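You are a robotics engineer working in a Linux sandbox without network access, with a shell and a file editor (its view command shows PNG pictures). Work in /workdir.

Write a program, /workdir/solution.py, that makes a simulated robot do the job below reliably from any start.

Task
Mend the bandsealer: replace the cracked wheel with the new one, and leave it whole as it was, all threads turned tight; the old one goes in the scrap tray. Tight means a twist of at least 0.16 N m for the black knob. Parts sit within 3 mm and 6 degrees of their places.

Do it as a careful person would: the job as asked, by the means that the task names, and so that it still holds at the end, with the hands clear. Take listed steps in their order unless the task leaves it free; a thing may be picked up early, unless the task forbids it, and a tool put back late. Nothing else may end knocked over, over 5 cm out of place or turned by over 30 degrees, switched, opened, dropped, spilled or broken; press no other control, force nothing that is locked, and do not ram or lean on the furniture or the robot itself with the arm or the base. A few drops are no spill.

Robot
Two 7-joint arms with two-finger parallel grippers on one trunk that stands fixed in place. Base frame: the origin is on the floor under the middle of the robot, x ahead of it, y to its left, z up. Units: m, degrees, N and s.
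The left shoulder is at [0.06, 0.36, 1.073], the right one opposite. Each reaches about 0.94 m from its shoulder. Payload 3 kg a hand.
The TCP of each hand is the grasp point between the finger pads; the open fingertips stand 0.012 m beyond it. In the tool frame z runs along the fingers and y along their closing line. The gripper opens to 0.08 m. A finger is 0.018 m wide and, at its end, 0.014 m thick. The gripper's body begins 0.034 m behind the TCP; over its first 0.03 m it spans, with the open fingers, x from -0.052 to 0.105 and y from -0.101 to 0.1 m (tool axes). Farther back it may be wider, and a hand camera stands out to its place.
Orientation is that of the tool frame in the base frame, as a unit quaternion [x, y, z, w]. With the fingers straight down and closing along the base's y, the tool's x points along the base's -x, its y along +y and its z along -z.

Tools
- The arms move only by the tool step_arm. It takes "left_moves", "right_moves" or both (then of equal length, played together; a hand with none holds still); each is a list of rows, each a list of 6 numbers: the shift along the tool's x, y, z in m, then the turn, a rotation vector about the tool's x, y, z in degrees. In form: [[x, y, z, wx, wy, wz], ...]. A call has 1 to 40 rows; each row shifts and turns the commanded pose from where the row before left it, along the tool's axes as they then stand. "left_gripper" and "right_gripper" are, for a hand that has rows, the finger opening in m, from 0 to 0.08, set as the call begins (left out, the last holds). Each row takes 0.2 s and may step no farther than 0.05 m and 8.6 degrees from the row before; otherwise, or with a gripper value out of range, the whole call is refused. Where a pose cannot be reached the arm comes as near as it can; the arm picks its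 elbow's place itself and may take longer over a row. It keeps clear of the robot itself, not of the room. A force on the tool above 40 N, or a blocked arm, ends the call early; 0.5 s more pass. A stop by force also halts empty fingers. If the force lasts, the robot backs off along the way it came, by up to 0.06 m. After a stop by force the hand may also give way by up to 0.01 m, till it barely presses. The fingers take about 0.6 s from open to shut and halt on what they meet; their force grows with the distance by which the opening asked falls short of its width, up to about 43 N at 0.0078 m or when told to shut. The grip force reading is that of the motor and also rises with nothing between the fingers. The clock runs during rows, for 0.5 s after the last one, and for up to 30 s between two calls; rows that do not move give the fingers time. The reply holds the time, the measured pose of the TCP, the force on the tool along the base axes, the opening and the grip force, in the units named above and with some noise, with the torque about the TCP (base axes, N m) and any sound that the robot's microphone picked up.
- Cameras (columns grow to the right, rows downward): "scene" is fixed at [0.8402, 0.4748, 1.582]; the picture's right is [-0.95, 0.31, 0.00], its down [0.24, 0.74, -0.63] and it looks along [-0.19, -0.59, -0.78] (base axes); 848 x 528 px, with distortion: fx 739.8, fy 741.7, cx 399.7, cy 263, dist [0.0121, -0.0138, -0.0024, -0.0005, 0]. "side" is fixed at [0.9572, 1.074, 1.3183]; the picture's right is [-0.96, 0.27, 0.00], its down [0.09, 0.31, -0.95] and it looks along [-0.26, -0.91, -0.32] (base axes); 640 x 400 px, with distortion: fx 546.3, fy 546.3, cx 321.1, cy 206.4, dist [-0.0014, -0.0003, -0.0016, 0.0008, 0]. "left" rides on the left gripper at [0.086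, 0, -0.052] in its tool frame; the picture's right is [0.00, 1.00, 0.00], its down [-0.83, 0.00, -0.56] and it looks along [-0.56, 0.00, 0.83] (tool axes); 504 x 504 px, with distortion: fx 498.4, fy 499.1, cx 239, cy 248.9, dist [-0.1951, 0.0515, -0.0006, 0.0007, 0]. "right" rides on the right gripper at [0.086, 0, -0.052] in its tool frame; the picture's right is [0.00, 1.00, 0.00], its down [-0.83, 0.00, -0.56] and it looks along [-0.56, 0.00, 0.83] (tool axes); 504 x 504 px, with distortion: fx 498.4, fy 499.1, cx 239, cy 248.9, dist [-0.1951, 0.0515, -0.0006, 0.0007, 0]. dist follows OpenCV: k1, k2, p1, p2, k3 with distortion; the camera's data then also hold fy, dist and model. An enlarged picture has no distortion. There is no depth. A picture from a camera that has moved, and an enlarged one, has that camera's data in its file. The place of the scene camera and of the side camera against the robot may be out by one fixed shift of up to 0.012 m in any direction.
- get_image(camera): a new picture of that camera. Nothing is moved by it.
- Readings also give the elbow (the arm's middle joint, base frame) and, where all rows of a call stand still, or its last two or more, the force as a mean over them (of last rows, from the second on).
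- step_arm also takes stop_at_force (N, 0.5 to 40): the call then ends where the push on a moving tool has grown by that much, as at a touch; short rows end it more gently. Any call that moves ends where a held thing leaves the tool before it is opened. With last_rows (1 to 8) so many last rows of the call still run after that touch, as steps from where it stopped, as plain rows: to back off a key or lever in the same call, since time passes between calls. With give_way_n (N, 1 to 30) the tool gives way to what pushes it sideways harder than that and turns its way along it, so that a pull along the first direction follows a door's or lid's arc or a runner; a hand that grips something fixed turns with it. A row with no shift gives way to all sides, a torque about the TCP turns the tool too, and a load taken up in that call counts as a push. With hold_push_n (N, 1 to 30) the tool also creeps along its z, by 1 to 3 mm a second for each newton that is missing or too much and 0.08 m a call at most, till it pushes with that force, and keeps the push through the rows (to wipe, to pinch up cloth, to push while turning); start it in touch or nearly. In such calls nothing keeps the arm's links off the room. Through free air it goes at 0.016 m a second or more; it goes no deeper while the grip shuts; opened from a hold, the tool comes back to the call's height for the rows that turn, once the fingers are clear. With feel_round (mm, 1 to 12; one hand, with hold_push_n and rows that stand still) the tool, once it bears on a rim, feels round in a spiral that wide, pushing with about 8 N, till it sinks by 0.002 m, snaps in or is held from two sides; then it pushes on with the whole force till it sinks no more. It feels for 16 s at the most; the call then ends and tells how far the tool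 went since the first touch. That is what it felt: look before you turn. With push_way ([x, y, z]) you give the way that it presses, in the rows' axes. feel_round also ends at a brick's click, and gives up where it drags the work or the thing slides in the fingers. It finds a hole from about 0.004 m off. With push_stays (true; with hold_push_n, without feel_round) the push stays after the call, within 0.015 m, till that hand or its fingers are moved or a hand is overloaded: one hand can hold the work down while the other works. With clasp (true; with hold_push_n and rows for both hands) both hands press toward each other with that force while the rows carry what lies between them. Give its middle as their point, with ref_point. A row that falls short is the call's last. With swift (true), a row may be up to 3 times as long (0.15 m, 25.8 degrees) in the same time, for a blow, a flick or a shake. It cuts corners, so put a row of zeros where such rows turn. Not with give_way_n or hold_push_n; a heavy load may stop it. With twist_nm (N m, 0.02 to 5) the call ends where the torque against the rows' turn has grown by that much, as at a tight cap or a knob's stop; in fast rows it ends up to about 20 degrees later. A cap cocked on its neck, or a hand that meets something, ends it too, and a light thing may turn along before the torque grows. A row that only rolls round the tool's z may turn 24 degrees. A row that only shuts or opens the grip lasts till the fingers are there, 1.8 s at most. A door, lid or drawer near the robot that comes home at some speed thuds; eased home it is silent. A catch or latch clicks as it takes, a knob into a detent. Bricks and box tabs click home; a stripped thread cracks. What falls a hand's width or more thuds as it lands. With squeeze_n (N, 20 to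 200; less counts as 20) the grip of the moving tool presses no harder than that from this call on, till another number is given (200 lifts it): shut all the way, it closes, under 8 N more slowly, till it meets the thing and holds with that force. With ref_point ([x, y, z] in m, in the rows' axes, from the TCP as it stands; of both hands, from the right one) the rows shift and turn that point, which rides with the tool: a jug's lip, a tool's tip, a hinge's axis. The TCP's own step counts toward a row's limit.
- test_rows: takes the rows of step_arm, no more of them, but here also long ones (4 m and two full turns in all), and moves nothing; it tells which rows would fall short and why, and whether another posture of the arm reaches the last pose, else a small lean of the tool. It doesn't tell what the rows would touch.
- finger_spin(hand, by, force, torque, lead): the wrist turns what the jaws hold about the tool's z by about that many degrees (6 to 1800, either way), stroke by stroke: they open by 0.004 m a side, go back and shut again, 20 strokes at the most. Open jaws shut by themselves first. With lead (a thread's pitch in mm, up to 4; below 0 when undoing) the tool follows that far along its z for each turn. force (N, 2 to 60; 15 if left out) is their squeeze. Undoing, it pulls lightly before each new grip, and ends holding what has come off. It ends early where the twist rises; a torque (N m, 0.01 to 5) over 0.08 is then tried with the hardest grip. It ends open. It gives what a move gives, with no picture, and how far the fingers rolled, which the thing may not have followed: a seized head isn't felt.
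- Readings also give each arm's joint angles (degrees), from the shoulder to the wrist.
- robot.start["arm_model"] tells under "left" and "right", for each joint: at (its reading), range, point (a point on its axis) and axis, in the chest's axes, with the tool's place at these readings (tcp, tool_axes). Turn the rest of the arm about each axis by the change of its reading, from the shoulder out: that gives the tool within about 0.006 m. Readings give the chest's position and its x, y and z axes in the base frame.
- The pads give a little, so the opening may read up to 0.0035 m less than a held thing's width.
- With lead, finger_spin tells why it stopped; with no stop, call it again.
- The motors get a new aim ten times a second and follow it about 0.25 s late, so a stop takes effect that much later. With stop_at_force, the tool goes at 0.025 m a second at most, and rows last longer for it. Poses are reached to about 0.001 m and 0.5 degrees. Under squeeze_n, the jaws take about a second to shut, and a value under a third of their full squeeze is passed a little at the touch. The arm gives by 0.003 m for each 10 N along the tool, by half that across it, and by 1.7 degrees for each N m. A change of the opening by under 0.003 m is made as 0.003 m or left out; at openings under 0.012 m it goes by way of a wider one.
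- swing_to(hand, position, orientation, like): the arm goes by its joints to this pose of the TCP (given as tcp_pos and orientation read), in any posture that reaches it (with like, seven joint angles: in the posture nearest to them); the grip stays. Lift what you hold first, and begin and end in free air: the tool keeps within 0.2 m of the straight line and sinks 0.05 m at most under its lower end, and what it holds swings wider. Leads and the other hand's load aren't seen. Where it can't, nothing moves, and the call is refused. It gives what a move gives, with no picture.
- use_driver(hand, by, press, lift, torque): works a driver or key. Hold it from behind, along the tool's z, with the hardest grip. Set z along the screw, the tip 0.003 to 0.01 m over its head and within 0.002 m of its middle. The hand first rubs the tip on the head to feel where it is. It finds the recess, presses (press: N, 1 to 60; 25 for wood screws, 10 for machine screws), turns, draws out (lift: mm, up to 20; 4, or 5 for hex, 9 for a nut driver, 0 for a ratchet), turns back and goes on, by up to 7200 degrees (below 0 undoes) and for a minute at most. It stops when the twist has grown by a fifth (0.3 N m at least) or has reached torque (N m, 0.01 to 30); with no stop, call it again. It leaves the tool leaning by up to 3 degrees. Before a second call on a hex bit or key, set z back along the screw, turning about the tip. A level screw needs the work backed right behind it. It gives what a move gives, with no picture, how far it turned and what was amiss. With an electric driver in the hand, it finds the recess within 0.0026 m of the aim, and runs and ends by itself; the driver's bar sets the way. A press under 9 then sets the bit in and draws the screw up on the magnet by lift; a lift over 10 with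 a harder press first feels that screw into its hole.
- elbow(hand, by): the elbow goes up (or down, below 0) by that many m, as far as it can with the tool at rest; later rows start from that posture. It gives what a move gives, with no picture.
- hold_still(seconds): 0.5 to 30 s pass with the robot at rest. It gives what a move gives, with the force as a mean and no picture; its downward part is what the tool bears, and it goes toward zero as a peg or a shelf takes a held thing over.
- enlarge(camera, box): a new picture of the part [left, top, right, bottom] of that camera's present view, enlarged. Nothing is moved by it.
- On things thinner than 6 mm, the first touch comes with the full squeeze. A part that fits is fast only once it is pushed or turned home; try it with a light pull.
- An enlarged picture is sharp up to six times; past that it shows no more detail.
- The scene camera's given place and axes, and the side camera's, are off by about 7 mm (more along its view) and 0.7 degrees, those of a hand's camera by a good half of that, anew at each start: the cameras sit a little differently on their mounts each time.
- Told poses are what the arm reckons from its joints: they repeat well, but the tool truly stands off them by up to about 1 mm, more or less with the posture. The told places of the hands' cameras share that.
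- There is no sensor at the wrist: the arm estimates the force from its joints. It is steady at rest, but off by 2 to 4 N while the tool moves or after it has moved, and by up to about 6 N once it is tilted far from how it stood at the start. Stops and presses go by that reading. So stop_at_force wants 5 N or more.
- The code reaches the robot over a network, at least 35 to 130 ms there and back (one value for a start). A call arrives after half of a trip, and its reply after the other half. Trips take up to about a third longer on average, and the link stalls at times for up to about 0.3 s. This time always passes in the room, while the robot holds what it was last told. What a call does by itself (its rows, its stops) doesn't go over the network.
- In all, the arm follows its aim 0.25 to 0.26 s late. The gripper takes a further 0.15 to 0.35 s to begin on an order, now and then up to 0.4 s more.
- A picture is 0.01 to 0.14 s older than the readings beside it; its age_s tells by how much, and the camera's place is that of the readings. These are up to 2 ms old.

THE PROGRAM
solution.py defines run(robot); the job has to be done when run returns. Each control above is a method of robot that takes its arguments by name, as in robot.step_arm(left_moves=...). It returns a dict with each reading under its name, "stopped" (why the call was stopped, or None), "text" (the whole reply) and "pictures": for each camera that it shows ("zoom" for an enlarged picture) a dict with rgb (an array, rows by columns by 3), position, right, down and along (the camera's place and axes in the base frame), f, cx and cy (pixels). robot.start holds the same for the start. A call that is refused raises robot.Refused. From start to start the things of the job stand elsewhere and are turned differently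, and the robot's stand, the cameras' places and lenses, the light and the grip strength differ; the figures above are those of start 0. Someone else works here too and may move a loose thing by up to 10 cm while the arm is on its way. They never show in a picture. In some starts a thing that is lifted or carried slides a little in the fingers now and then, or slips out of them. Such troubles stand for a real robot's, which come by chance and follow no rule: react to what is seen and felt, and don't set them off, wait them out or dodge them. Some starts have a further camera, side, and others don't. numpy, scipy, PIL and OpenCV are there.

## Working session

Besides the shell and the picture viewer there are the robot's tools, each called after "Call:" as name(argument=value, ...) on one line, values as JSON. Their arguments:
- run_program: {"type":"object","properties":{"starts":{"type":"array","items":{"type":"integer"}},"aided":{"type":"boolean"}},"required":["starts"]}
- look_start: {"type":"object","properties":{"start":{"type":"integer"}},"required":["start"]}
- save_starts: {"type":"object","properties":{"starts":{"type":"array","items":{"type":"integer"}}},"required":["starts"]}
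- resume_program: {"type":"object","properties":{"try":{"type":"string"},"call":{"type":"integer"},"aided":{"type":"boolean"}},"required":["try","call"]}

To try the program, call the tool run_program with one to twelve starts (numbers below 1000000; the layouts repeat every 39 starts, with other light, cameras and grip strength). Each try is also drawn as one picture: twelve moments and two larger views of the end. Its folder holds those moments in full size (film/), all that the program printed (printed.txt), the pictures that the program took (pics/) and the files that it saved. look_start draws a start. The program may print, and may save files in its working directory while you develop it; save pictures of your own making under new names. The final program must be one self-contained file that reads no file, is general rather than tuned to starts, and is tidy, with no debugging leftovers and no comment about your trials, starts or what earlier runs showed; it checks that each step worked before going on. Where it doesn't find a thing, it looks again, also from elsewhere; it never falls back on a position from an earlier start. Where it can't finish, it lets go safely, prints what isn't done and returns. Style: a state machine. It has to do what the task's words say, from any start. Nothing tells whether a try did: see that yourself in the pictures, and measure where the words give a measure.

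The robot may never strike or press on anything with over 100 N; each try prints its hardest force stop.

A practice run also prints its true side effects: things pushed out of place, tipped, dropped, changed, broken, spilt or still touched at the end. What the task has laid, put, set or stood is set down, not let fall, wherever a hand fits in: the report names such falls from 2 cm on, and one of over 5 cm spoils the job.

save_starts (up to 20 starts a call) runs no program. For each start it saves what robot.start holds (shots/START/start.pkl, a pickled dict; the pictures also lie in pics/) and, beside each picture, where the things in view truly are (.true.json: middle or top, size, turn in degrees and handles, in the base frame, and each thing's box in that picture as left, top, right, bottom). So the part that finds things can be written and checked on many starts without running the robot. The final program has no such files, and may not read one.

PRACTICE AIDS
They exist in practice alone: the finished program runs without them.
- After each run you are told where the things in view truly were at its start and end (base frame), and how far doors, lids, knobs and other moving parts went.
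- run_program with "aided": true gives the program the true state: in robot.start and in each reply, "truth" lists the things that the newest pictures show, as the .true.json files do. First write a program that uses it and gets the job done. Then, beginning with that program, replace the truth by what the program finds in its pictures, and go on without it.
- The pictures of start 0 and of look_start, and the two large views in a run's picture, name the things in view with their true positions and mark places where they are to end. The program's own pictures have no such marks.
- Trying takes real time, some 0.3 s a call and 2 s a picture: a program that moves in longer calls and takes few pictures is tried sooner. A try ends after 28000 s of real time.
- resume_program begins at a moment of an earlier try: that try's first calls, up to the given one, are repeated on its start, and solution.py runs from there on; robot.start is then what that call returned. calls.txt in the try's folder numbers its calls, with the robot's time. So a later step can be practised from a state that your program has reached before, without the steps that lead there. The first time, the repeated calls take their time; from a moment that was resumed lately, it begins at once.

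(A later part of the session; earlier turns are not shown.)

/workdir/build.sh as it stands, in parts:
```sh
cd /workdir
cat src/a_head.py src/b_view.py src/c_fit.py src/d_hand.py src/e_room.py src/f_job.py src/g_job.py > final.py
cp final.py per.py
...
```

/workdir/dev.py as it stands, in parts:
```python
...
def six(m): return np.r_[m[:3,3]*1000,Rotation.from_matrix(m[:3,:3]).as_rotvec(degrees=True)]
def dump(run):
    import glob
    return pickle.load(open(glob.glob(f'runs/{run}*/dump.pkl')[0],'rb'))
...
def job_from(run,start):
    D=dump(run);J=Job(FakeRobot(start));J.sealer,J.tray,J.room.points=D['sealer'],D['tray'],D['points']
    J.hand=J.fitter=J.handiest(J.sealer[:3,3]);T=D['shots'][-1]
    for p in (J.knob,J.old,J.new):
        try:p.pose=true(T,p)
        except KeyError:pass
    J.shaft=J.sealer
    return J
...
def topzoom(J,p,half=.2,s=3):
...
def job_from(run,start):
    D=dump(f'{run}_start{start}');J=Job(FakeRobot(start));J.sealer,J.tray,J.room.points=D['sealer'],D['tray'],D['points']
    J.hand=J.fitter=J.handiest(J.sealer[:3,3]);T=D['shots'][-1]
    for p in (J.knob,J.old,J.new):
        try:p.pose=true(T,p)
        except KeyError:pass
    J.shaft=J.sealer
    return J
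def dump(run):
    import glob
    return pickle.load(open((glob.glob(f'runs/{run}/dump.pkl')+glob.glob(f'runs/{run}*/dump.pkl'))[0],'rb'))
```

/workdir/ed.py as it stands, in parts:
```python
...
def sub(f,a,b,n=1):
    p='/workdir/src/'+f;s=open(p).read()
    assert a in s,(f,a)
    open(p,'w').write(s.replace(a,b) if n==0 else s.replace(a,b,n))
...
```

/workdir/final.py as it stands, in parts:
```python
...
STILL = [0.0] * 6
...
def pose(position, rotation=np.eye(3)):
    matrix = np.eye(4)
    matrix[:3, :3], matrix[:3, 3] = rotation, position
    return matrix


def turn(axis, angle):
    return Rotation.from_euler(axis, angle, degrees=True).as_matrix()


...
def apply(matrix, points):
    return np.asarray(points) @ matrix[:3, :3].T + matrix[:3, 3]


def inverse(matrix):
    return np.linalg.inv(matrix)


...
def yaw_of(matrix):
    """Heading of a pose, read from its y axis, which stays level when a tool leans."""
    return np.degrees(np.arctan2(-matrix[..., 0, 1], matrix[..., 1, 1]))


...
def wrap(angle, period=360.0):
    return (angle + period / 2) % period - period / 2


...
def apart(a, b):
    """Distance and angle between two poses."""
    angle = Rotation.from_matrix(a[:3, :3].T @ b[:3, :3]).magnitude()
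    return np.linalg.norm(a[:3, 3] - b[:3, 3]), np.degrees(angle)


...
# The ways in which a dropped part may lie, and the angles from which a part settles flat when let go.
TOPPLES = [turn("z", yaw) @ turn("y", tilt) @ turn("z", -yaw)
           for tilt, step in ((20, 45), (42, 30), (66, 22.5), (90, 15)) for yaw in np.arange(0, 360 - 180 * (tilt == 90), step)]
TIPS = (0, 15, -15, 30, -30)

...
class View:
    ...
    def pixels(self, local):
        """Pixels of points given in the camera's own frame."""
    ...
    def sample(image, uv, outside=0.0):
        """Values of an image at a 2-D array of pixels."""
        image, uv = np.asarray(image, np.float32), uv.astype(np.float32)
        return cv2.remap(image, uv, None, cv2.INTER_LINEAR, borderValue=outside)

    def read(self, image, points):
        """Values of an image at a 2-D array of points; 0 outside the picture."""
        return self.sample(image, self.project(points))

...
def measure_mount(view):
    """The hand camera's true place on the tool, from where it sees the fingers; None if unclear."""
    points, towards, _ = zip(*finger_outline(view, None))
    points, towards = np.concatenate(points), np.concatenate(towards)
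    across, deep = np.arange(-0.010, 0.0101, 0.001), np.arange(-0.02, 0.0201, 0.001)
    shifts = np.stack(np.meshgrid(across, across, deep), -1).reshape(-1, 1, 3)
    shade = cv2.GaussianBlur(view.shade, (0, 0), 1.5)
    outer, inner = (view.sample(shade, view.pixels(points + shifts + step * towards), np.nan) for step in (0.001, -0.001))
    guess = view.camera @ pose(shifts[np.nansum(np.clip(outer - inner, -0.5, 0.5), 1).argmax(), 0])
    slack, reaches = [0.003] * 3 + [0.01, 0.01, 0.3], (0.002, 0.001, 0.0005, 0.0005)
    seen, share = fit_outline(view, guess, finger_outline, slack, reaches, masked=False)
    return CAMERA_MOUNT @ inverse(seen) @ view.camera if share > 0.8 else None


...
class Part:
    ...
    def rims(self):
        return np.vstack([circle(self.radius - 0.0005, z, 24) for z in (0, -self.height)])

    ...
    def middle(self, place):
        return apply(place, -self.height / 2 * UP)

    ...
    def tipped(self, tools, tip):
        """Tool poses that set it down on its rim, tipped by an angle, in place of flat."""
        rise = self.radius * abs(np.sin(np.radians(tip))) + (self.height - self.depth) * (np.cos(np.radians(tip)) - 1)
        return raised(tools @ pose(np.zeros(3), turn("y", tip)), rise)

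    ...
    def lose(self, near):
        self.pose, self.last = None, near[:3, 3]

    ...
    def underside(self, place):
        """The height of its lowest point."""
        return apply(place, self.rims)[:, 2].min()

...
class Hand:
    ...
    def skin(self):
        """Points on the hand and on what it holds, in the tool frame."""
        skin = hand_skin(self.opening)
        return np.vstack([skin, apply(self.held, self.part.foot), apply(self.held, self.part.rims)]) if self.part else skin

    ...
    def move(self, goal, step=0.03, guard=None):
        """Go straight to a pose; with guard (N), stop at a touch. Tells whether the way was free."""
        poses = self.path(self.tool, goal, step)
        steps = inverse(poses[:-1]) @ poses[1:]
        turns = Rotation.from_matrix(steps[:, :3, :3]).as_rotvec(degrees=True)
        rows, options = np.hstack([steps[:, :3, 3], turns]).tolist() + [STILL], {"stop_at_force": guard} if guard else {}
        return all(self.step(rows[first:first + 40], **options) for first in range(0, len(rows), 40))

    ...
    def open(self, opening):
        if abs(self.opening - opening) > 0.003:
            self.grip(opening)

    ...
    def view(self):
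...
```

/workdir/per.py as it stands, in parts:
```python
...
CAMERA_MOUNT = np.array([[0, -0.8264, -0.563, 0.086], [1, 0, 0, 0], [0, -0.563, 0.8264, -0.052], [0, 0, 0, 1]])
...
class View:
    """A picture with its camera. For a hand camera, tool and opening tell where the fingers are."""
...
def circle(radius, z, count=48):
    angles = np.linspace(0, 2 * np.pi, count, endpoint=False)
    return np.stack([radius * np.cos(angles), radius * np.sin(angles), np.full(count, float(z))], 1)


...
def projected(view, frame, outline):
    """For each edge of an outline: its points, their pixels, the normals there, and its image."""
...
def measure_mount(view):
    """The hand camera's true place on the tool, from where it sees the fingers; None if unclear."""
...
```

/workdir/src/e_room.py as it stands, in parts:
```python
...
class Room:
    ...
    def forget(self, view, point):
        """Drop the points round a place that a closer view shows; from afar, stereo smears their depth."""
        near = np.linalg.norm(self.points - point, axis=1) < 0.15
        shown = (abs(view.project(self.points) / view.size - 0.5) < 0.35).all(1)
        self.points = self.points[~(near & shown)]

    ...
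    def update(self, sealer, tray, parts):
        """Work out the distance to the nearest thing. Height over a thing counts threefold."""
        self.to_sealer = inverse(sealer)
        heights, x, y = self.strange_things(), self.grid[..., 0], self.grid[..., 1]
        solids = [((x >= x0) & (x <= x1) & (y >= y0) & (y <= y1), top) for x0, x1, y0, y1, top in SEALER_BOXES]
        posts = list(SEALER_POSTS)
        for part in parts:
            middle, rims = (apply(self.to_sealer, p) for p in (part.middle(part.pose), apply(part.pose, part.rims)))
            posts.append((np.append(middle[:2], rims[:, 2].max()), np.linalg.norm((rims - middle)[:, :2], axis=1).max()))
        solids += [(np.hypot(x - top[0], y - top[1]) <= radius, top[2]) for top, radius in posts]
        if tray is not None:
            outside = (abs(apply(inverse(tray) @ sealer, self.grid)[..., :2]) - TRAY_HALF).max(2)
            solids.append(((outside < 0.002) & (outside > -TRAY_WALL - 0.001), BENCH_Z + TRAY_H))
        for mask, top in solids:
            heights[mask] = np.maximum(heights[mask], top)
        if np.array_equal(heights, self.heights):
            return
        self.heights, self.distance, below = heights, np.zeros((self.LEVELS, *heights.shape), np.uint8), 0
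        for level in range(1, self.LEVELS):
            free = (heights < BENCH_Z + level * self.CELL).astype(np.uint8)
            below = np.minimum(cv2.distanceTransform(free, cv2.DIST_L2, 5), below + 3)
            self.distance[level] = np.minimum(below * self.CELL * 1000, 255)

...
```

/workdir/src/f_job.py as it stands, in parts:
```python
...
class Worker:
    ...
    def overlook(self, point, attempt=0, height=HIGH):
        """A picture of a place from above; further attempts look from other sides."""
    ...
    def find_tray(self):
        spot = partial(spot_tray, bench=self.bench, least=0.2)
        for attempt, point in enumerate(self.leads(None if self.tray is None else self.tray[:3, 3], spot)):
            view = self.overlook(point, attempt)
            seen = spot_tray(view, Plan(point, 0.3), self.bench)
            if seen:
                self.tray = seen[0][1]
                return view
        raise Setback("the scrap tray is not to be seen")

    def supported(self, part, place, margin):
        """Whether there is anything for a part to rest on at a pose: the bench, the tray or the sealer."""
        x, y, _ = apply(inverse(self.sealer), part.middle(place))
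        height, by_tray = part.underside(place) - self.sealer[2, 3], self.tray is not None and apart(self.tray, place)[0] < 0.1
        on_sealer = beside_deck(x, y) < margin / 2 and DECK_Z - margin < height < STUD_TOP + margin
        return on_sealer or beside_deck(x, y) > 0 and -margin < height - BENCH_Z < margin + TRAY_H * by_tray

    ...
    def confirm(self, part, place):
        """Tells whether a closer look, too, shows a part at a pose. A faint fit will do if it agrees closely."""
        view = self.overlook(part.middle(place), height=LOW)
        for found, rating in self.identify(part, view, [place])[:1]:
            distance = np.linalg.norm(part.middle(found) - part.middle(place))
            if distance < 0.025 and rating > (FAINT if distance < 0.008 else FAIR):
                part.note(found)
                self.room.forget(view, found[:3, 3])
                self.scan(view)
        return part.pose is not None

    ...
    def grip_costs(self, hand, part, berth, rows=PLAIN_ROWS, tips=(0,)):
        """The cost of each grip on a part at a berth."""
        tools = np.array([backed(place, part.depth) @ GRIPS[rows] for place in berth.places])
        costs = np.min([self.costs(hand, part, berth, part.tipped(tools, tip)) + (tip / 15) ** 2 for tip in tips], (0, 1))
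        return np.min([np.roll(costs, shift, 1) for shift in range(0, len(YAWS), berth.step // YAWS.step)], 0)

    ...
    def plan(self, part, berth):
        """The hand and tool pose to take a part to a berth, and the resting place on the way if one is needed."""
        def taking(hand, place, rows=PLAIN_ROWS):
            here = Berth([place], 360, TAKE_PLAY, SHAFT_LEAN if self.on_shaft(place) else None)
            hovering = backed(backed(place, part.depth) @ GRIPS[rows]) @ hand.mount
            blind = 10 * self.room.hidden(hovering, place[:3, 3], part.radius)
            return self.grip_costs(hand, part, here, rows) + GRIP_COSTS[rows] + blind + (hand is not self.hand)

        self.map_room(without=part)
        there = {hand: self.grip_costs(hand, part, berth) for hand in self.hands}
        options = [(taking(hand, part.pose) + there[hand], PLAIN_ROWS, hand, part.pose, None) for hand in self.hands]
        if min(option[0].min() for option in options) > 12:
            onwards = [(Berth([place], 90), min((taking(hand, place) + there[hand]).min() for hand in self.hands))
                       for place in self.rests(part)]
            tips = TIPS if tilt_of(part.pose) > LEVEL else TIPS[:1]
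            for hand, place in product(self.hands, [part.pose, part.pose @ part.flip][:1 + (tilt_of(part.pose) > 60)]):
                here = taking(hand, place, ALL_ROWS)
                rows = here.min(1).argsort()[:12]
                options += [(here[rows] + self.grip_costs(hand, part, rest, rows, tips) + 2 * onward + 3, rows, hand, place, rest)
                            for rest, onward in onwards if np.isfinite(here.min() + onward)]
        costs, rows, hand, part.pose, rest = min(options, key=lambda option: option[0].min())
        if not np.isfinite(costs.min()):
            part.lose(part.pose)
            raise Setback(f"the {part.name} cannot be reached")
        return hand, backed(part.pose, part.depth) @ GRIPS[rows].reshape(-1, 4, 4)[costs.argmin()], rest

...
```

View /workdir/v/a.jpg

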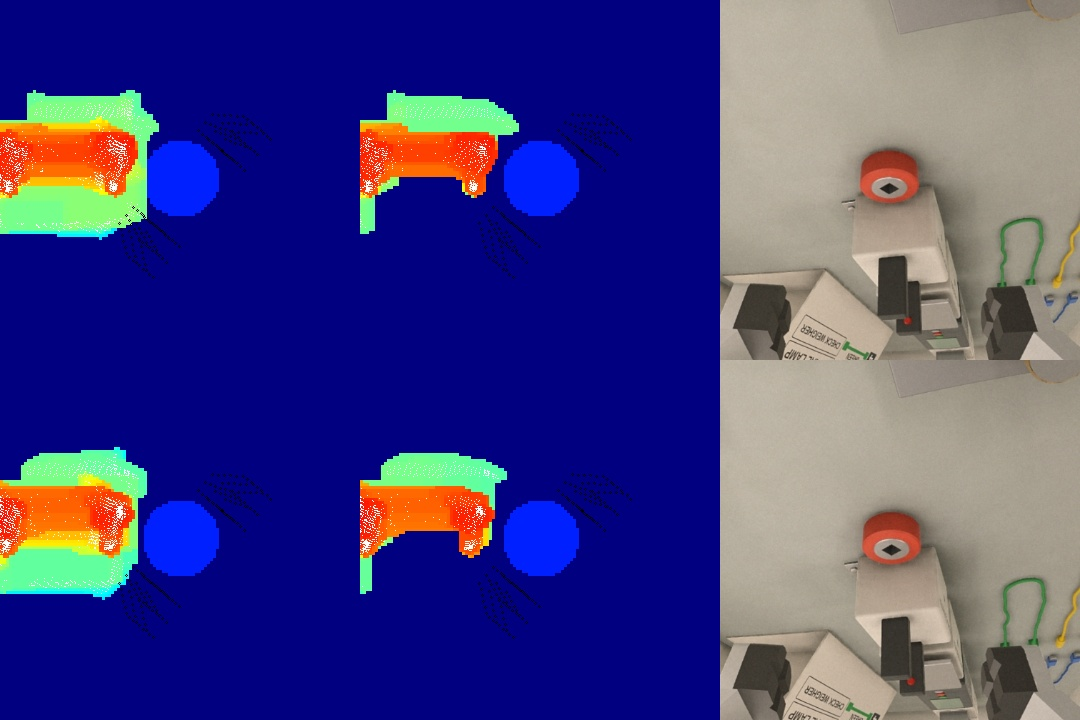

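```bash
cd /workdir && export OMP_NUM_THREADS=1 && cat > e7.py <<'EOF'
from ed import *
sub('f_job.py','''                self.room.forget(view, found[:3, 3])
''','')
sub('e_room.py','''"""Drop the points round a place that a closer view shows; from afar, stereo smears their depth."""''','''"""Drop the points round a place, as far as a view shows it, so that it can be mapped anew."""''')
sub('f_job.py','''        if not np.isfinite(costs.min()):
            part.lose(part.pose)
''','''        if not np.isfinite(costs.min()):
            self.room.forget(self.overlook(part.pose[:3, 3]), part.pose[:3, 3])
            part.lose(part.pose)
''')
# long lines
sub('a_head.py','''TOPPLES = [turn("z", yaw) @ turn("y", tilt) @ turn("z", -yaw)
           for tilt, step in ((20, 45), (42, 30), (66, 22.5), (90, 15)) for yaw in np.arange(0, 360 - 180 * (tilt == 90), step)]''',
'''TOPPLES = [turn("z", yaw) @ turn("y", tilt) @ turn("z", -yaw)
           for tilt, end, step in ((20, 360, 45), (42, 360, 30), (66, 360, 22.5), (90, 180, 15))
           for yaw in np.arange(0, end, step)]''')
sub('c_fit.py','''    outer, inner = (view.sample(shade, view.pixels(points + shifts + step * towards), np.nan) for step in (0.001, -0.001))''',
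'''    outer, inner = (view.sample(shade, view.pixels(points + shifts + step * towards), np.nan)
                    for step in (0.001, -0.001))''')
sub('d_hand.py','''        return np.vstack([skin, apply(self.held, self.part.foot), apply(self.held, self.part.rims)]) if self.part else skin''',
'''        return np.vstack([skin, *apply(self.held, [*self.part.foot, *self.part.rims])]) if self.part else skin''')
sub('d_hand.py','''        rows, options = np.hstack([steps[:, :3, 3], turns]).tolist() + [STILL], {"stop_at_force": guard} if guard else {}''',
'''        rows = np.hstack([steps[:, :3, 3], turns]).tolist() + [STILL]
        options = {"stop_at_force": guard} if guard else {}''')
sub('d_hand.py','''np.vstack([skin, *apply(self.held, [*self.part.foot, *self.part.rims])])''','''np.vstack([skin, apply(self.held, [*self.part.foot, *self.part.rims])])''')
sub('e_room.py','''            posts.append((np.append(middle[:2], rims[:, 2].max()), np.linalg.norm((rims - middle)[:, :2], axis=1).max()))''',
'''            radius = np.linalg.norm((rims - middle)[:, :2], axis=1).max()
            posts.append((np.append(middle[:2], rims[:, 2].max()), radius))''')
sub('f_job.py','''        height, by_tray = part.underside(place) - self.sealer[2, 3], self.tray is not None and apart(self.tray, place)[0] < 0.1
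''','''        height = part.underside(place) - self.sealer[2, 3]
        by_tray = self.tray is not None and apart(self.tray, place)[0] < 0.1
''')
sub('f_job.py','''        costs = np.min([self.costs(hand, part, berth, part.tipped(tools, tip)) + (tip / 15) ** 2 for tip in tips], (0, 1))
''','''        costs = [self.costs(hand, part, berth, part.tipped(tools, tip)) + (tip / 15) ** 2 for tip in tips]
        costs = np.min(costs, (0, 1))
''')
sub('f_job.py','''                options += [(here[rows] + self.grip_costs(hand, part, rest, rows, tips) + 2 * onward + 3, rows, hand, place, rest)
                            for rest, onward in onwards if np.isfinite(here.min() + onward)]
''','''                for rest, onward in onwards:
                    if np.isfinite(here.min() + onward):
                        costs = here[rows] + self.grip_costs(hand, part, rest, rows, tips) + 2 * onward + 3
                        options.append((costs, rows, hand, place, rest))
''')
sub('g_job.py','''            if seen:
                self.tray = seen[0][1]
            else:
                self.find_tray()
            if seen and apart(self.tray, expected)[0] < 0.008 and abs(wrap(yaw_of(inverse(expected) @ self.tray), 180)) < 10:
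                return goal
''','''            if not seen:
                self.find_tray()
                continue
            self.tray = seen[0][1]
            if apart(self.tray, expected)[0] < 0.008 and abs(wrap(yaw_of(inverse(expected) @ self.tray), 180)) < 10:
                return goal
''')
EOF
python3 e7.py && sh build.sh && awk 'length>120{print FILENAME": "FNR": "length}' src/[a-g]_*.py; python3 - <<'EOF'
import re
s=open('/workdir/final.py').read()
names=set(re.findall(r'\b[A-Z][A-Z_]{2,}\b',s))|set(re.findall(r'def (\w+)',s))|set(re.findall(r'import (.*)',s)[0].split(', '))|{'Counter','dataclass','partial','product','Callable','Slerp','cached_property'}
print([n for n in names if len(re.findall(r'\b'+n+r'\b',s))<2])
EOF
```

```text
1490 final.py
['survey', 'give_up', 'INTER_LINEAR', 'park_knob', 'recover', 'scrap_old', 'pull_old', 'fit_new', 'start_knob', 'tighten']
```

Call:
run_program(starts=[26,65,104,143,10,34], aided=true)

```text
start 26: the program ran to its end; ended at 615 s after 167 calls; force stops 0; side effects: none; picture: runs/021_start26/film.png
truly, at the start (base frame, m): new wheel middle [0.923, 0.259, 0.752], turned -105.0 degrees; black knob middle [0.588, 0.134, 0.846], turned -135.0 degrees; cracked wheel middle [0.588, 0.134, 0.824], turned -135.0 degrees; band scrap top [0.548, -0.071, 0.744], turned -155.0 degrees; band sealer leaflet middle [0.804, -0.118, 0.873], turned -141.0 degrees; scrap tray middle [0.548, -0.071, 0.755], turned -155.0 degrees
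truly, at the end (base frame, m): new wheel middle [0.588, 0.134, 0.824], turned -135.0 degrees; black knob middle [0.588, 0.134, 0.846], turned -38.0 degrees; cracked wheel middle [0.551, -0.074, 0.756], turned 114.0 degrees; band scrap top [0.548, -0.071, 0.744], turned -155.0 degrees
The new wheel is on, the knob is tight, and the cracked wheel lies in the scrap tray.
{} END

start 65: the program ran to its end; ended at 662 s after 197 calls; force stops 0; side effects: none; picture: runs/021_start65/film.png
truly, at the start (base frame, m): new wheel middle [0.923, 0.259, 0.752], turned -105.0 degrees; black knob middle [0.588, 0.134, 0.846], turned -135.0 degrees; cracked wheel middle [0.588, 0.134, 0.824], turned -135.0 degrees; band scrap top [0.548, -0.07, 0.744], turned -155.0 degrees; band sealer leaflet middle [0.804, -0.118, 0.873], turned -141.0 degrees; scrap tray middle [0.548, -0.07, 0.755], turned -155.0 degrees
truly, at the end (base frame, m): new wheel middle [0.587, 0.134, 0.824], turned -135.0 degrees; black knob middle [0.588, 0.134, 0.846], turned -28.0 degrees; cracked wheel middle [0.558, -0.069, 0.756], turned 104.0 degrees; band scrap top [0.548, -0.071, 0.744], turned -155.0 degrees
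Could not put the new wheel on the shaft: the new wheel slipped out of the fingers.
The new wheel is on, the knob is tight, and the cracked wheel lies in the scrap tray.
{'FIT_NEW': 2} END

start 104: the program ran to its end; ended at 63 s after 42 calls; force stops 0; side effects: none; picture: runs/021_start104/film.png
truly, at the start (base frame, m): new wheel middle [0.923, 0.259, 0.752], turned -105.0 degrees; black knob middle [0.588, 0.134, 0.846], turned -135.0 degrees; cracked wheel middle [0.588, 0.134, 0.824], turned -135.0 degrees; band scrap top [0.548, -0.071, 0.744], turned -155.0 degrees; scrap tray middle [0.548, -0.071, 0.755], turned -155.0 degrees
truly, at the end (base frame, m): new wheel middle [0.923, 0.259, 0.752], turned -105.0 degrees; black knob middle [0.588, 0.134, 0.846], turned -135.0 degrees; cracked wheel middle [0.588, 0.134, 0.824], turned -135.0 degrees; band scrap top [0.548, -0.071, 0.744], turned -155.0 degrees
Could not look over the bench: the sealer could not be measured.
Could not look over the bench: there is no clear way.
Could not look over the bench: there is no clear way.
Could not look over the bench: there is no clear way.
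Could not look over the bench: there is no clear way.
Not done: look over the bench; unscrew the knob; put the knob aside; pull the cracked wheel off; put the cracked wheel in the scrap tray; put the new wheel on the shaft; start the knob on its thread; turn the knob tight; check the work.
Could not let go safely: there is no clear way.
{'SURVEY': 6} END

start 143: the program ran to its end; ended at 419 s after 138 calls; force stops 0; side effects: none; picture: runs/021_start143/film.png
truly, at the start (base frame, m): new wheel middle [0.923, 0.259, 0.752], turned -105.0 degrees; black knob middle [0.588, 0.134, 0.846], turned -135.0 degrees; cracked wheel middle [0.588, 0.134, 0.824], turned -135.0 degrees; band scrap top [0.548, -0.071, 0.744], turned -155.0 degrees; scrap tray middle [0.548, -0.071, 0.755], turned -155.0 degrees; band sealer leaflet middle [0.804, -0.118, 0.873], turned -141.0 degrees
truly, at the end (base frame, m): new wheel middle [0.923, 0.259, 0.752], turned -105.0 degrees; black knob middle [0.598, 0.032, 0.816], turned -77.0 degrees; cracked wheel middle [0.588, 0.134, 0.824], turned -135.0 degrees; band scrap top [0.548, -0.071, 0.744], turned -155.0 degrees
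Could not pull the cracked wheel off: the cracked wheel cannot be reached.
Could not pull the cracked wheel off: the cracked wheel cannot be reached.
Could not pull the cracked wheel off: the cracked wheel cannot be reached.
Could not pull the cracked wheel off: the cracked wheel cannot be reached.
Could not pull the cracked wheel off: the cracked wheel cannot be reached.
Not done: pull the cracked wheel off; put the cracked wheel in the scrap tray; put the new wheel on the shaft; start the knob on its thread; turn the knob tight; check the work.
{'PULL_OLD': 6} END

start 10: the program ran to its end; ended at 683 s after 201 calls; force stops 0; side effects: none; picture: runs/021_start10/film.png
truly, at the start (base frame, m): new wheel middle [0.942, 0.271, 0.752], turned -172.0 degrees; black knob middle [0.658, 0.063, 0.846], turned -135.0 degrees; cracked wheel middle [0.658, 0.063, 0.824], turned -135.0 degrees; band scrap top [0.598, -0.185, 0.744], turned -136.0 degrees; scrap tray middle [0.598, -0.185, 0.755], turned -136.0 degrees; band sealer leaflet middle [0.954, -0.153, 0.873], turned -127.0 degrees
truly, at the end (base frame, m): new wheel middle [0.658, 0.063, 0.824], turned -49.0 degrees; black knob middle [0.658, 0.063, 0.846], turned -67.0 degrees; cracked wheel middle [0.599, -0.187, 0.756], turned 135.0 degrees; band scrap top [0.598, -0.186, 0.744], turned -136.0 degrees
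Could not put the new wheel on the shaft: the new wheel slipped out of the fingers.
The new wheel is on, the knob is tight, and the cracked wheel lies in the scrap tray.
{'FIT_NEW': 2} END

start 34: the program ran to its end; ended at 629 s after 173 calls; force stops 0; side effects: none; picture: runs/021_start34/film.png
truly, at the start (base frame, m): new wheel middle [0.783, 0.171, 0.752], turned 132.0 degrees; black knob middle [0.721, -0.19, 0.846], turned -90.0 degrees; cracked wheel middle [0.721, -0.19, 0.824], turned -90.0 degrees; band scrap top [0.83, -0.351, 0.744], turned -107.0 degrees; scrap tray middle [0.83, -0.351, 0.755], turned -107.0 degrees
truly, at the end (base frame, m): new wheel middle [0.721, -0.19, 0.824], turned 0.0 degrees; black knob middle [0.721, -0.19, 0.846], turned -76.0 degrees; cracked wheel middle [0.836, -0.363, 0.756], turned -16.0 degrees; band scrap top [0.831, -0.351, 0.744], turned -107.0 degrees
The new wheel is on, the knob is tight, and the cracked wheel lies in the scrap tray.
{} END
```

```bash
cd /workdir && export OMP_NUM_THREADS=1 && grep -E "fit |==|!!|measure|tray|plan" runs/021_start104/log.txt | cut -c1-200 | head -24; echo; grep -E "fit |==|!!|tray|plan" runs/021_start143/log.txt | cut -c1-200 | head -24; python3 - <<'EOF'
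from dev import *
T=[]
for st in (104,143):
    J=job_from('021',st);D=dump(f'021_start{st}');print([s['n'] for s in D['shots']][:18])
    R=[cv2.resize(topzoom(J,J.sealer[:3,3],half=.25,s=2),(375,375))]
    for i in (0,1,13): R.append(cv2.resize(np.asarray(D['shots'][min(i,len(D['shots'])-1)]['pic']['rgb'],np.uint8)[...,::-1],(375,375)))
    T.append(np.hstack(R))
cv2.imwrite('v/a.jpg',np.vstack(T))
EOF
```

```text
== survey cpu 1
   fit finger_outline share 0.67 moved [0.5, 0.2, -2.0, -0.0, 0.0, 0.3] at [518.8, 89.0, 1170.0, 86.6, 148.8, 18.8]
   fit sealer_outline share 0.90 moved [-1.2, 1.3, -9.9, -0.1, 0.1, 0.7] at [588.8, 141.9, 826.1, 0.1, 0.2, -135.3]
   fit finger_outline share 0.65 moved [0.5, 0.2, 3.0, 0.0, 0.0, 0.4] at [518.4, 35.2, 1149.1, 104.5, 123.9, 26.8]
   fit finger_outline share 0.67 moved [-0.5, -0.8, 1.0, 0.0, 0.0, 0.4] at [497.2, 0.7, 1159.2, 104.4, 123.8, 26.9]
   fit finger_outline share 0.67 moved [0.5, -0.8, 1.0, 0.0, 0.0, 0.4] at [484.0, 29.0, 1174.3, 104.4, 124.0, 26.9]
   fit finger_outline share 0.73 moved [0.5, 0.2, 2.0, 0.0, 0.0, 0.3] at [587.0, 143.1, 1121.1, 85.2, 120.4, 48.6]
   measure new wheel share 1.00 d 0.53 moved [4.7, 1.6, 1.9, 0.6, -0.4, -15.3] tilt 0.7 err [7.6, 9.6, -7.9] yaw -0.3 truetilt 0
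   measure new wheel share 0.06 d 0.55 moved [29.9, 15.1, -21.5, 0.0, -0.1, -32.8] tilt 0.1 err [10.8, 11.0, -31.4] yaw -17.8 truetilt 0
   fit finger_outline share 0.88 moved [-0.5, 0.2, -0.0, -0.0, 0.0, 0.3] at [575.2, 104.9, 1131.3, 85.2, 120.3, 48.8]
   measure new wheel share 1.00 d 0.38 moved [-3.8, -8.5, 7.5, -0.4, 0.1, 0.4] tilt 0.3 err [1.6, 2.3, -0.6] yaw 0.1 truetilt 0
   tray 0.99 (array([ 0.556, -0.08 ]), 24) ([0.548, -0.071, 0.755], 25.0)
   tray 0.00 False ([0.548, -0.071, 0.755], 25.0)
   tray 1.00 (array([ 0.552, -0.07 ]), 24) ([0.548, -0.071, 0.755], 25.0)
   fit sealer_outline share 0.12 moved [0.3, 1.8, 3.8, 0.1, 0.1, -0.4] at [589.9, 140.3, 829.9, 0.2, -0.1, -135.7]
!! setback the sealer could not be measured
== recover cpu 22
== survey cpu 22
!! setback there is no clear way
== recover cpu 22
== survey cpu 22
!! setback there is no clear way
== recover cpu 22
== survey cpu 22

== survey cpu 1
   fit finger_outline share 0.75 moved [-0.8, -0.5, 0.3, -0.0, -0.0, -0.1] at [502.7, 100.7, 1167.2, 86.2, 149.0, 18.8]
   fit sealer_outline share 0.85 moved [-2.4, 1.0, -13.9, 0.1, -0.4, -1.0] at [588.4, 133.0, 822.1, -0.4, -0.3, -135.0]
   fit finger_outline share 0.97 moved [0.2, 0.5, 1.4, -0.0, -0.0, -0.2] at [514.7, 20.2, 1142.5, 103.8, 124.2, 26.7]
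   tray 0.00 False ([0.548, -0.071, 0.755], 25.0)
   tray 0.00 False ([0.548, -0.071, 0.755], 25.0)
   tray 0.87 (array([ 0.54 , -0.071]), 117) ([0.548, -0.071, 0.755], 25.0)
   fit sealer_outline share 0.86 moved [1.2, 0.0, 13.2, 0.0, 0.0, -0.1] at [587.6, 132.2, 835.3, 0.1, 0.0, -135.1]
== unscrew cpu 21
== park_knob cpu 27
== pull_old cpu 28
!! setback the cracked wheel cannot be reached
== recover cpu 36
== pull_old cpu 36
!! setback the cracked wheel cannot be reached
== recover cpu 50
== pull_old cpu 50
!! setback the cracked wheel cannot be reached
== recover cpu 64
== pull_old cpu 64
!! setback the cracked wheel cannot be reached
== recover cpu 77
== pull_old cpu 77
!! setback the cracked wheel cannot be reached
[7, 9, 11, 13, 17, 19, 21, 23, 25, 27, 31, 33, 35, 37]
[7, 9, 11, 13, 17, 19, 21, 23, 25, 27, 31, 33, 35, 37, 40, 45, 50, 55]
```

View /workdir/v/a.jpg

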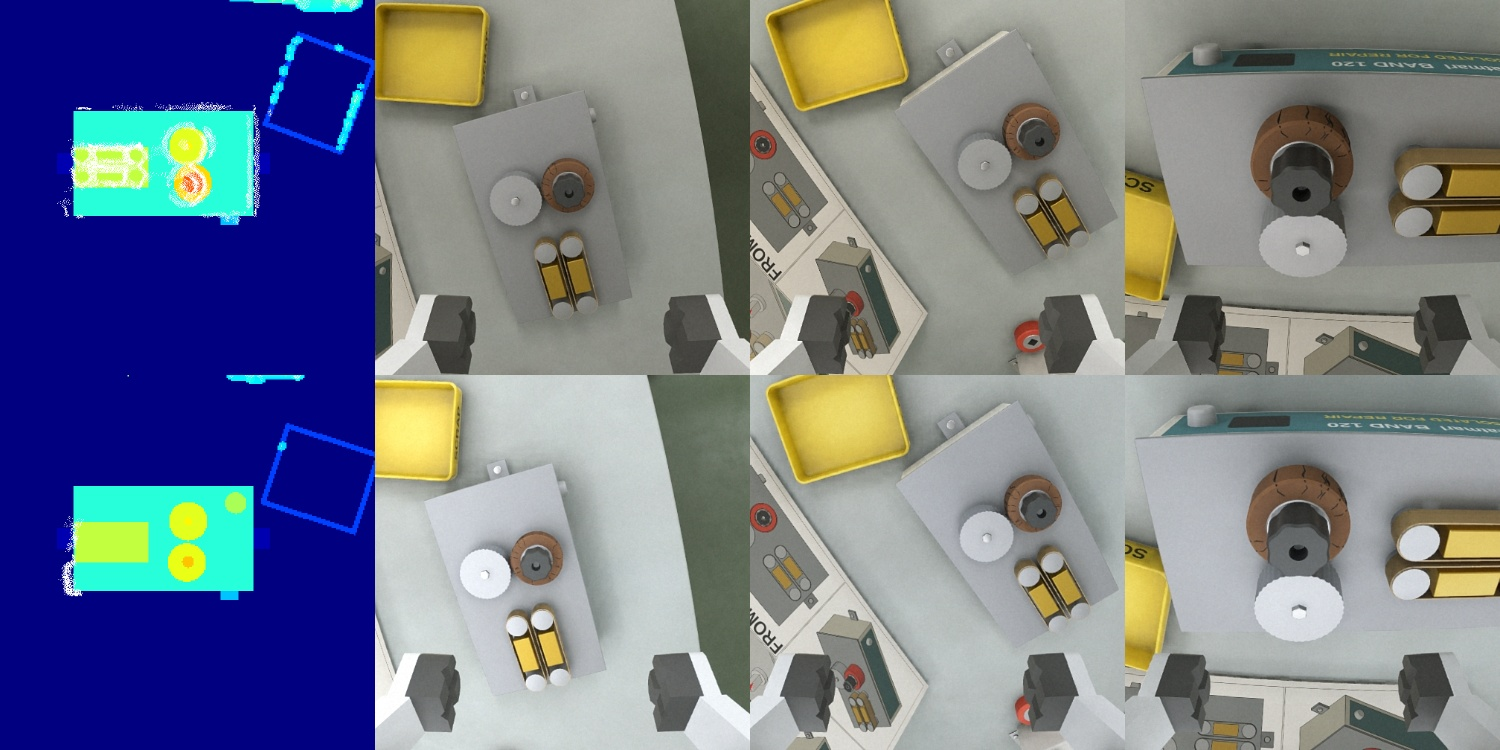

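```bash
cd /workdir && export OMP_NUM_THREADS=1 && for r in runs/01[789]* runs/02*; do echo "$(basename $r) $(grep -E 'fit ' $r/log.txt | awk '{gsub(/[][,]/,""); if($2=="finger_outline") printf "f%s ",$4; else printf "S%s z%s ",$4,$15}' | cut -c1-100)"; done | awk '{printf "%-80s%s", $0, (NR%2?"":"\n")}'
```

```text
017_start0 f0.97 S0.17 z818.4 S0.76 z835.1 S0.86 z836.2                         017_start10 f1.00 S0.66 z833.7 S0.85 z835.5                                     
017_start14 f0.88 S0.74 z834.4 S0.85 z835.7                                     017_start20 f1.00 S0.71 z831.3 S0.83 z835.3 f1.00                               
017_start26 f0.95 S0.15 z839.2 S0.72 z837.0 S0.88 z835.5                        017_start27 f1.00 S0.37 z850.8 S0.71 z832.0 S0.88 z835.6                        
017_start31 f0.97 S0.73 z834.8 S0.82 z835.1 f0.80 f0.98                         017_start34 f1.00 S0.74 z835.6 S0.90 z835.5 f0.85                               
017_start38 f0.98 S0.71 z834.3 S0.88 z836.1                                     017_start42 f1.00 S0.75 z831.2 S0.88 z835.5                                     
017_start5 f0.97 S0.70 z833.1 S0.82 z835.2                                      017_start7 f1.00 S0.72 z835.2 S0.88 z835.5                                      
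018_start1 f0.95 S0.74 z834.1 S0.89 z835.7                                      018_start11 f1.00 S0.75 z832.6 S0.89 z835.8                                     
018_start12 f0.90 S0.31 z834.2 S0.67 z833.0 S0.88 z835.3                        018_start13 f0.98 S0.75 z830.9 S0.81 z835.3                                     
018_start2 f1.00 S0.70 z834.3 S0.88 z835.2                                      018_start26 f0.97 S0.71 z836.9 S0.88 z835.3                                     
018_start3 f1.00 S0.70 z833.1 S0.87 z835.6                                      018_start4 f0.93 S0.21 z812.4 S0.71 z835.9 S0.88 z836.1                         
018_start6 f1.00 S0.66 z827.0 S0.78 z834.7                                      018_start7 f1.00 S0.71 z835.4 S0.88 z835.5                                      
018_start8 f1.00 S0.72 z834.8 S0.86 z835.7                                      018_start9 f0.75 S0.73 z831.1 f0.95 S0.78 z834.7                                
019_start15 f1.00 S0.71 z835.3 S0.88 z836.0                                     019_start16 f1.00 S0.71 z831.7 S0.82 z835.2                                     
019_start17 f1.00 S0.71 z832.9 S0.86 z835.3                                     019_start18 f0.93 S0.68 z834.1 S0.88 z835.7                                     
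019_start19 f0.87 S0.35 z835.9 S0.73 z833.7 S0.88 z835.2                        019_start21 f1.00 S0.66 z835.5 S0.88 z836.0                                     
019_start22 f0.96 S0.69 z833.9 S0.84 z835.5                                     019_start23 f0.95 S0.72 z833.7 S0.81 z835.6                                     
019_start24 f0.93 S0.17 z822.7 S0.69 z837.4 S0.88 z835.9                        019_start25 f0.87 S0.71 z833.9 S0.87 z835.5                                     
019_start26 f0.90 S0.66 z835.8 S0.88 z835.4                                     019_start28 f1.00 S0.68 z835.0 S0.86 z835.8 f0.93                               
020_start17 f0.54 S0.74 z842.0 f0.65 f0.65 f0.65 f0.93 S0.86 z834.7             020_start21 f0.65 S0.88 z839.9 f0.97 S0.88 z835.4                               
020_start22 f1.00 S0.78 z833.1 S0.84 z835.7                                     020_start26 f0.73 S0.81 z831.0 f0.98 S0.87 z835.8                               
020_start28 f0.80 S0.87 z836.8 f1.00 S0.88 z835.7                               020_start29 f0.98 S0.74 z835.0 S0.85 z836.0                                     
020_start30 f0.67 S0.84 z828.4 f0.75 f0.90 S0.85 z835.4                         020_start32 f0.90 S0.66 z834.4 S0.88 z835.6                                     
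020_start33 f0.92 S0.72 z833.5 S0.87 z835.2                                     020_start35 f0.95 S0.84 z833.0 S0.78 z835.1                                     
020_start36 f0.67 S0.81 z830.4 f0.82 S0.87 z834.8                               020_start37 f0.98 S0.71 z832.8 S0.88 z835.4                                     
021_start10 f0.70 S0.73 z828.0 f0.98 S0.85 z835.8                               021_start104 f0.67 S0.90 z826.1 f0.65 f0.67 f0.67 f0.73 f0.88 S0.12 z829.9      
021_start143 f0.75 S0.85 z822.1 f0.97 S0.86 z835.3                              021_start26 f0.73 S0.83 z830.8 f0.98 S0.88 z835.6                               
021_start34 f1.00 S0.84 z834.8 S0.89 z835.2 f0.82                               021_start65 f0.66 S0.83 z834.1 f0.78 f0.81 S0.88 z835.7                         
```

```bash
cd /workdir && export OMP_NUM_THREADS=1 && cat > t34.py <<'EOF'
from dev import *
import per
T=[]
fo=per.fit_outline;last={}
def f(*a,**k):
    r=fo(*a,**k);last['r']=r;return r
per.fit_outline=f
for run in ('021_start104','020_start17','021_start143','020_start21'):
    D=dump(run);good=D['shots'][-1]['mount'];o=run
    for i,s in enumerate(D['shots'][:14]):
        v=View(s['pic'],s['tool']@CAMERA_MOUNT,s['tool'],s['opening']);per.measure_mount(v);seen,sh=last['r']
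        m=CAMERA_MOUNT@inverse(seen)@v.camera
        if i in(0,1,4,7,10,13): o+=' | l%.0f %.2f %s'%(np.degrees(np.arctan2(-s['tool'][2,0],-s['tool'][2,2])),sh,six(inverse(good)@m)[[0,1,2,5]].round(1))
        if i==0:
            im=cv2.resize(v.rgb.astype(np.uint8),None,fx=3,fy=3,interpolation=cv2.INTER_CUBIC)
            for p,uv,n,_ in projected(v,seen,finger_outline):
                for u in uv: cv2.circle(im,tuple(np.round((u+.5)*3-.5).astype(int)),1,(0,255,0),-1)
            T.append(im[1090:,:,::-1][:330])
    print(o)
cv2.imwrite('v/a.jpg',np.vstack(T))
EOF
python3 t34.py
```

```text
021_start104 | l-20 0.67 [-0.1  0.  -0.  -0.1] | l-10 0.65 [-0.1  0.  -0.  -0.1] | l10 0.73 [-0.  0.  0. -0.] | l30 1.00 [-0.   0.1 -0.1 -0. ] | l-20 0.98 [-0.   0.  -0.1 -0. ] | l0 1.00 [-0.   0.  -0.1 -0. ]
020_start17 | l-10 0.54 [-0.5  0.2 -0.3 -0.5] | l-10 0.65 [-0.1 -0.   0.  -0.1] | l10 0.93 [ 0. -0.  0.  0.] | l-0 0.70 [-0.  -0.   0.1  0. ] | l10 0.77 [-0.1 -0.   0.1 -0. ] | l-20 0.65 [-0.1 -0.   0.  -0.1]
021_start143 | l-20 0.75 [-0.  -0.   0.  -0.1] | l-10 0.97 [-0. -0.  0. -0.] | l10 0.98 [-0. -0. -0. -0.] | l30 0.98 [-0.  0.  0. -0.] | l-20 0.78 [-0.1 -0.   0.1 -0.1] | l-0 0.98 [-0.  -0.   0.  -0.1]
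020_start21 | l-20 0.65 [ 0.1 -0.   0.1  0.1] | l-10 0.97 [-0.  0. -0. -0.] | l10 0.87 [-0. -0.  0. -0.] | l20 0.88 [-0. -0. -0. -0.] | l-20 1.00 [0. 0. 0. 0.] | l0 1.00 [-0. -0.  0. -0.]
```

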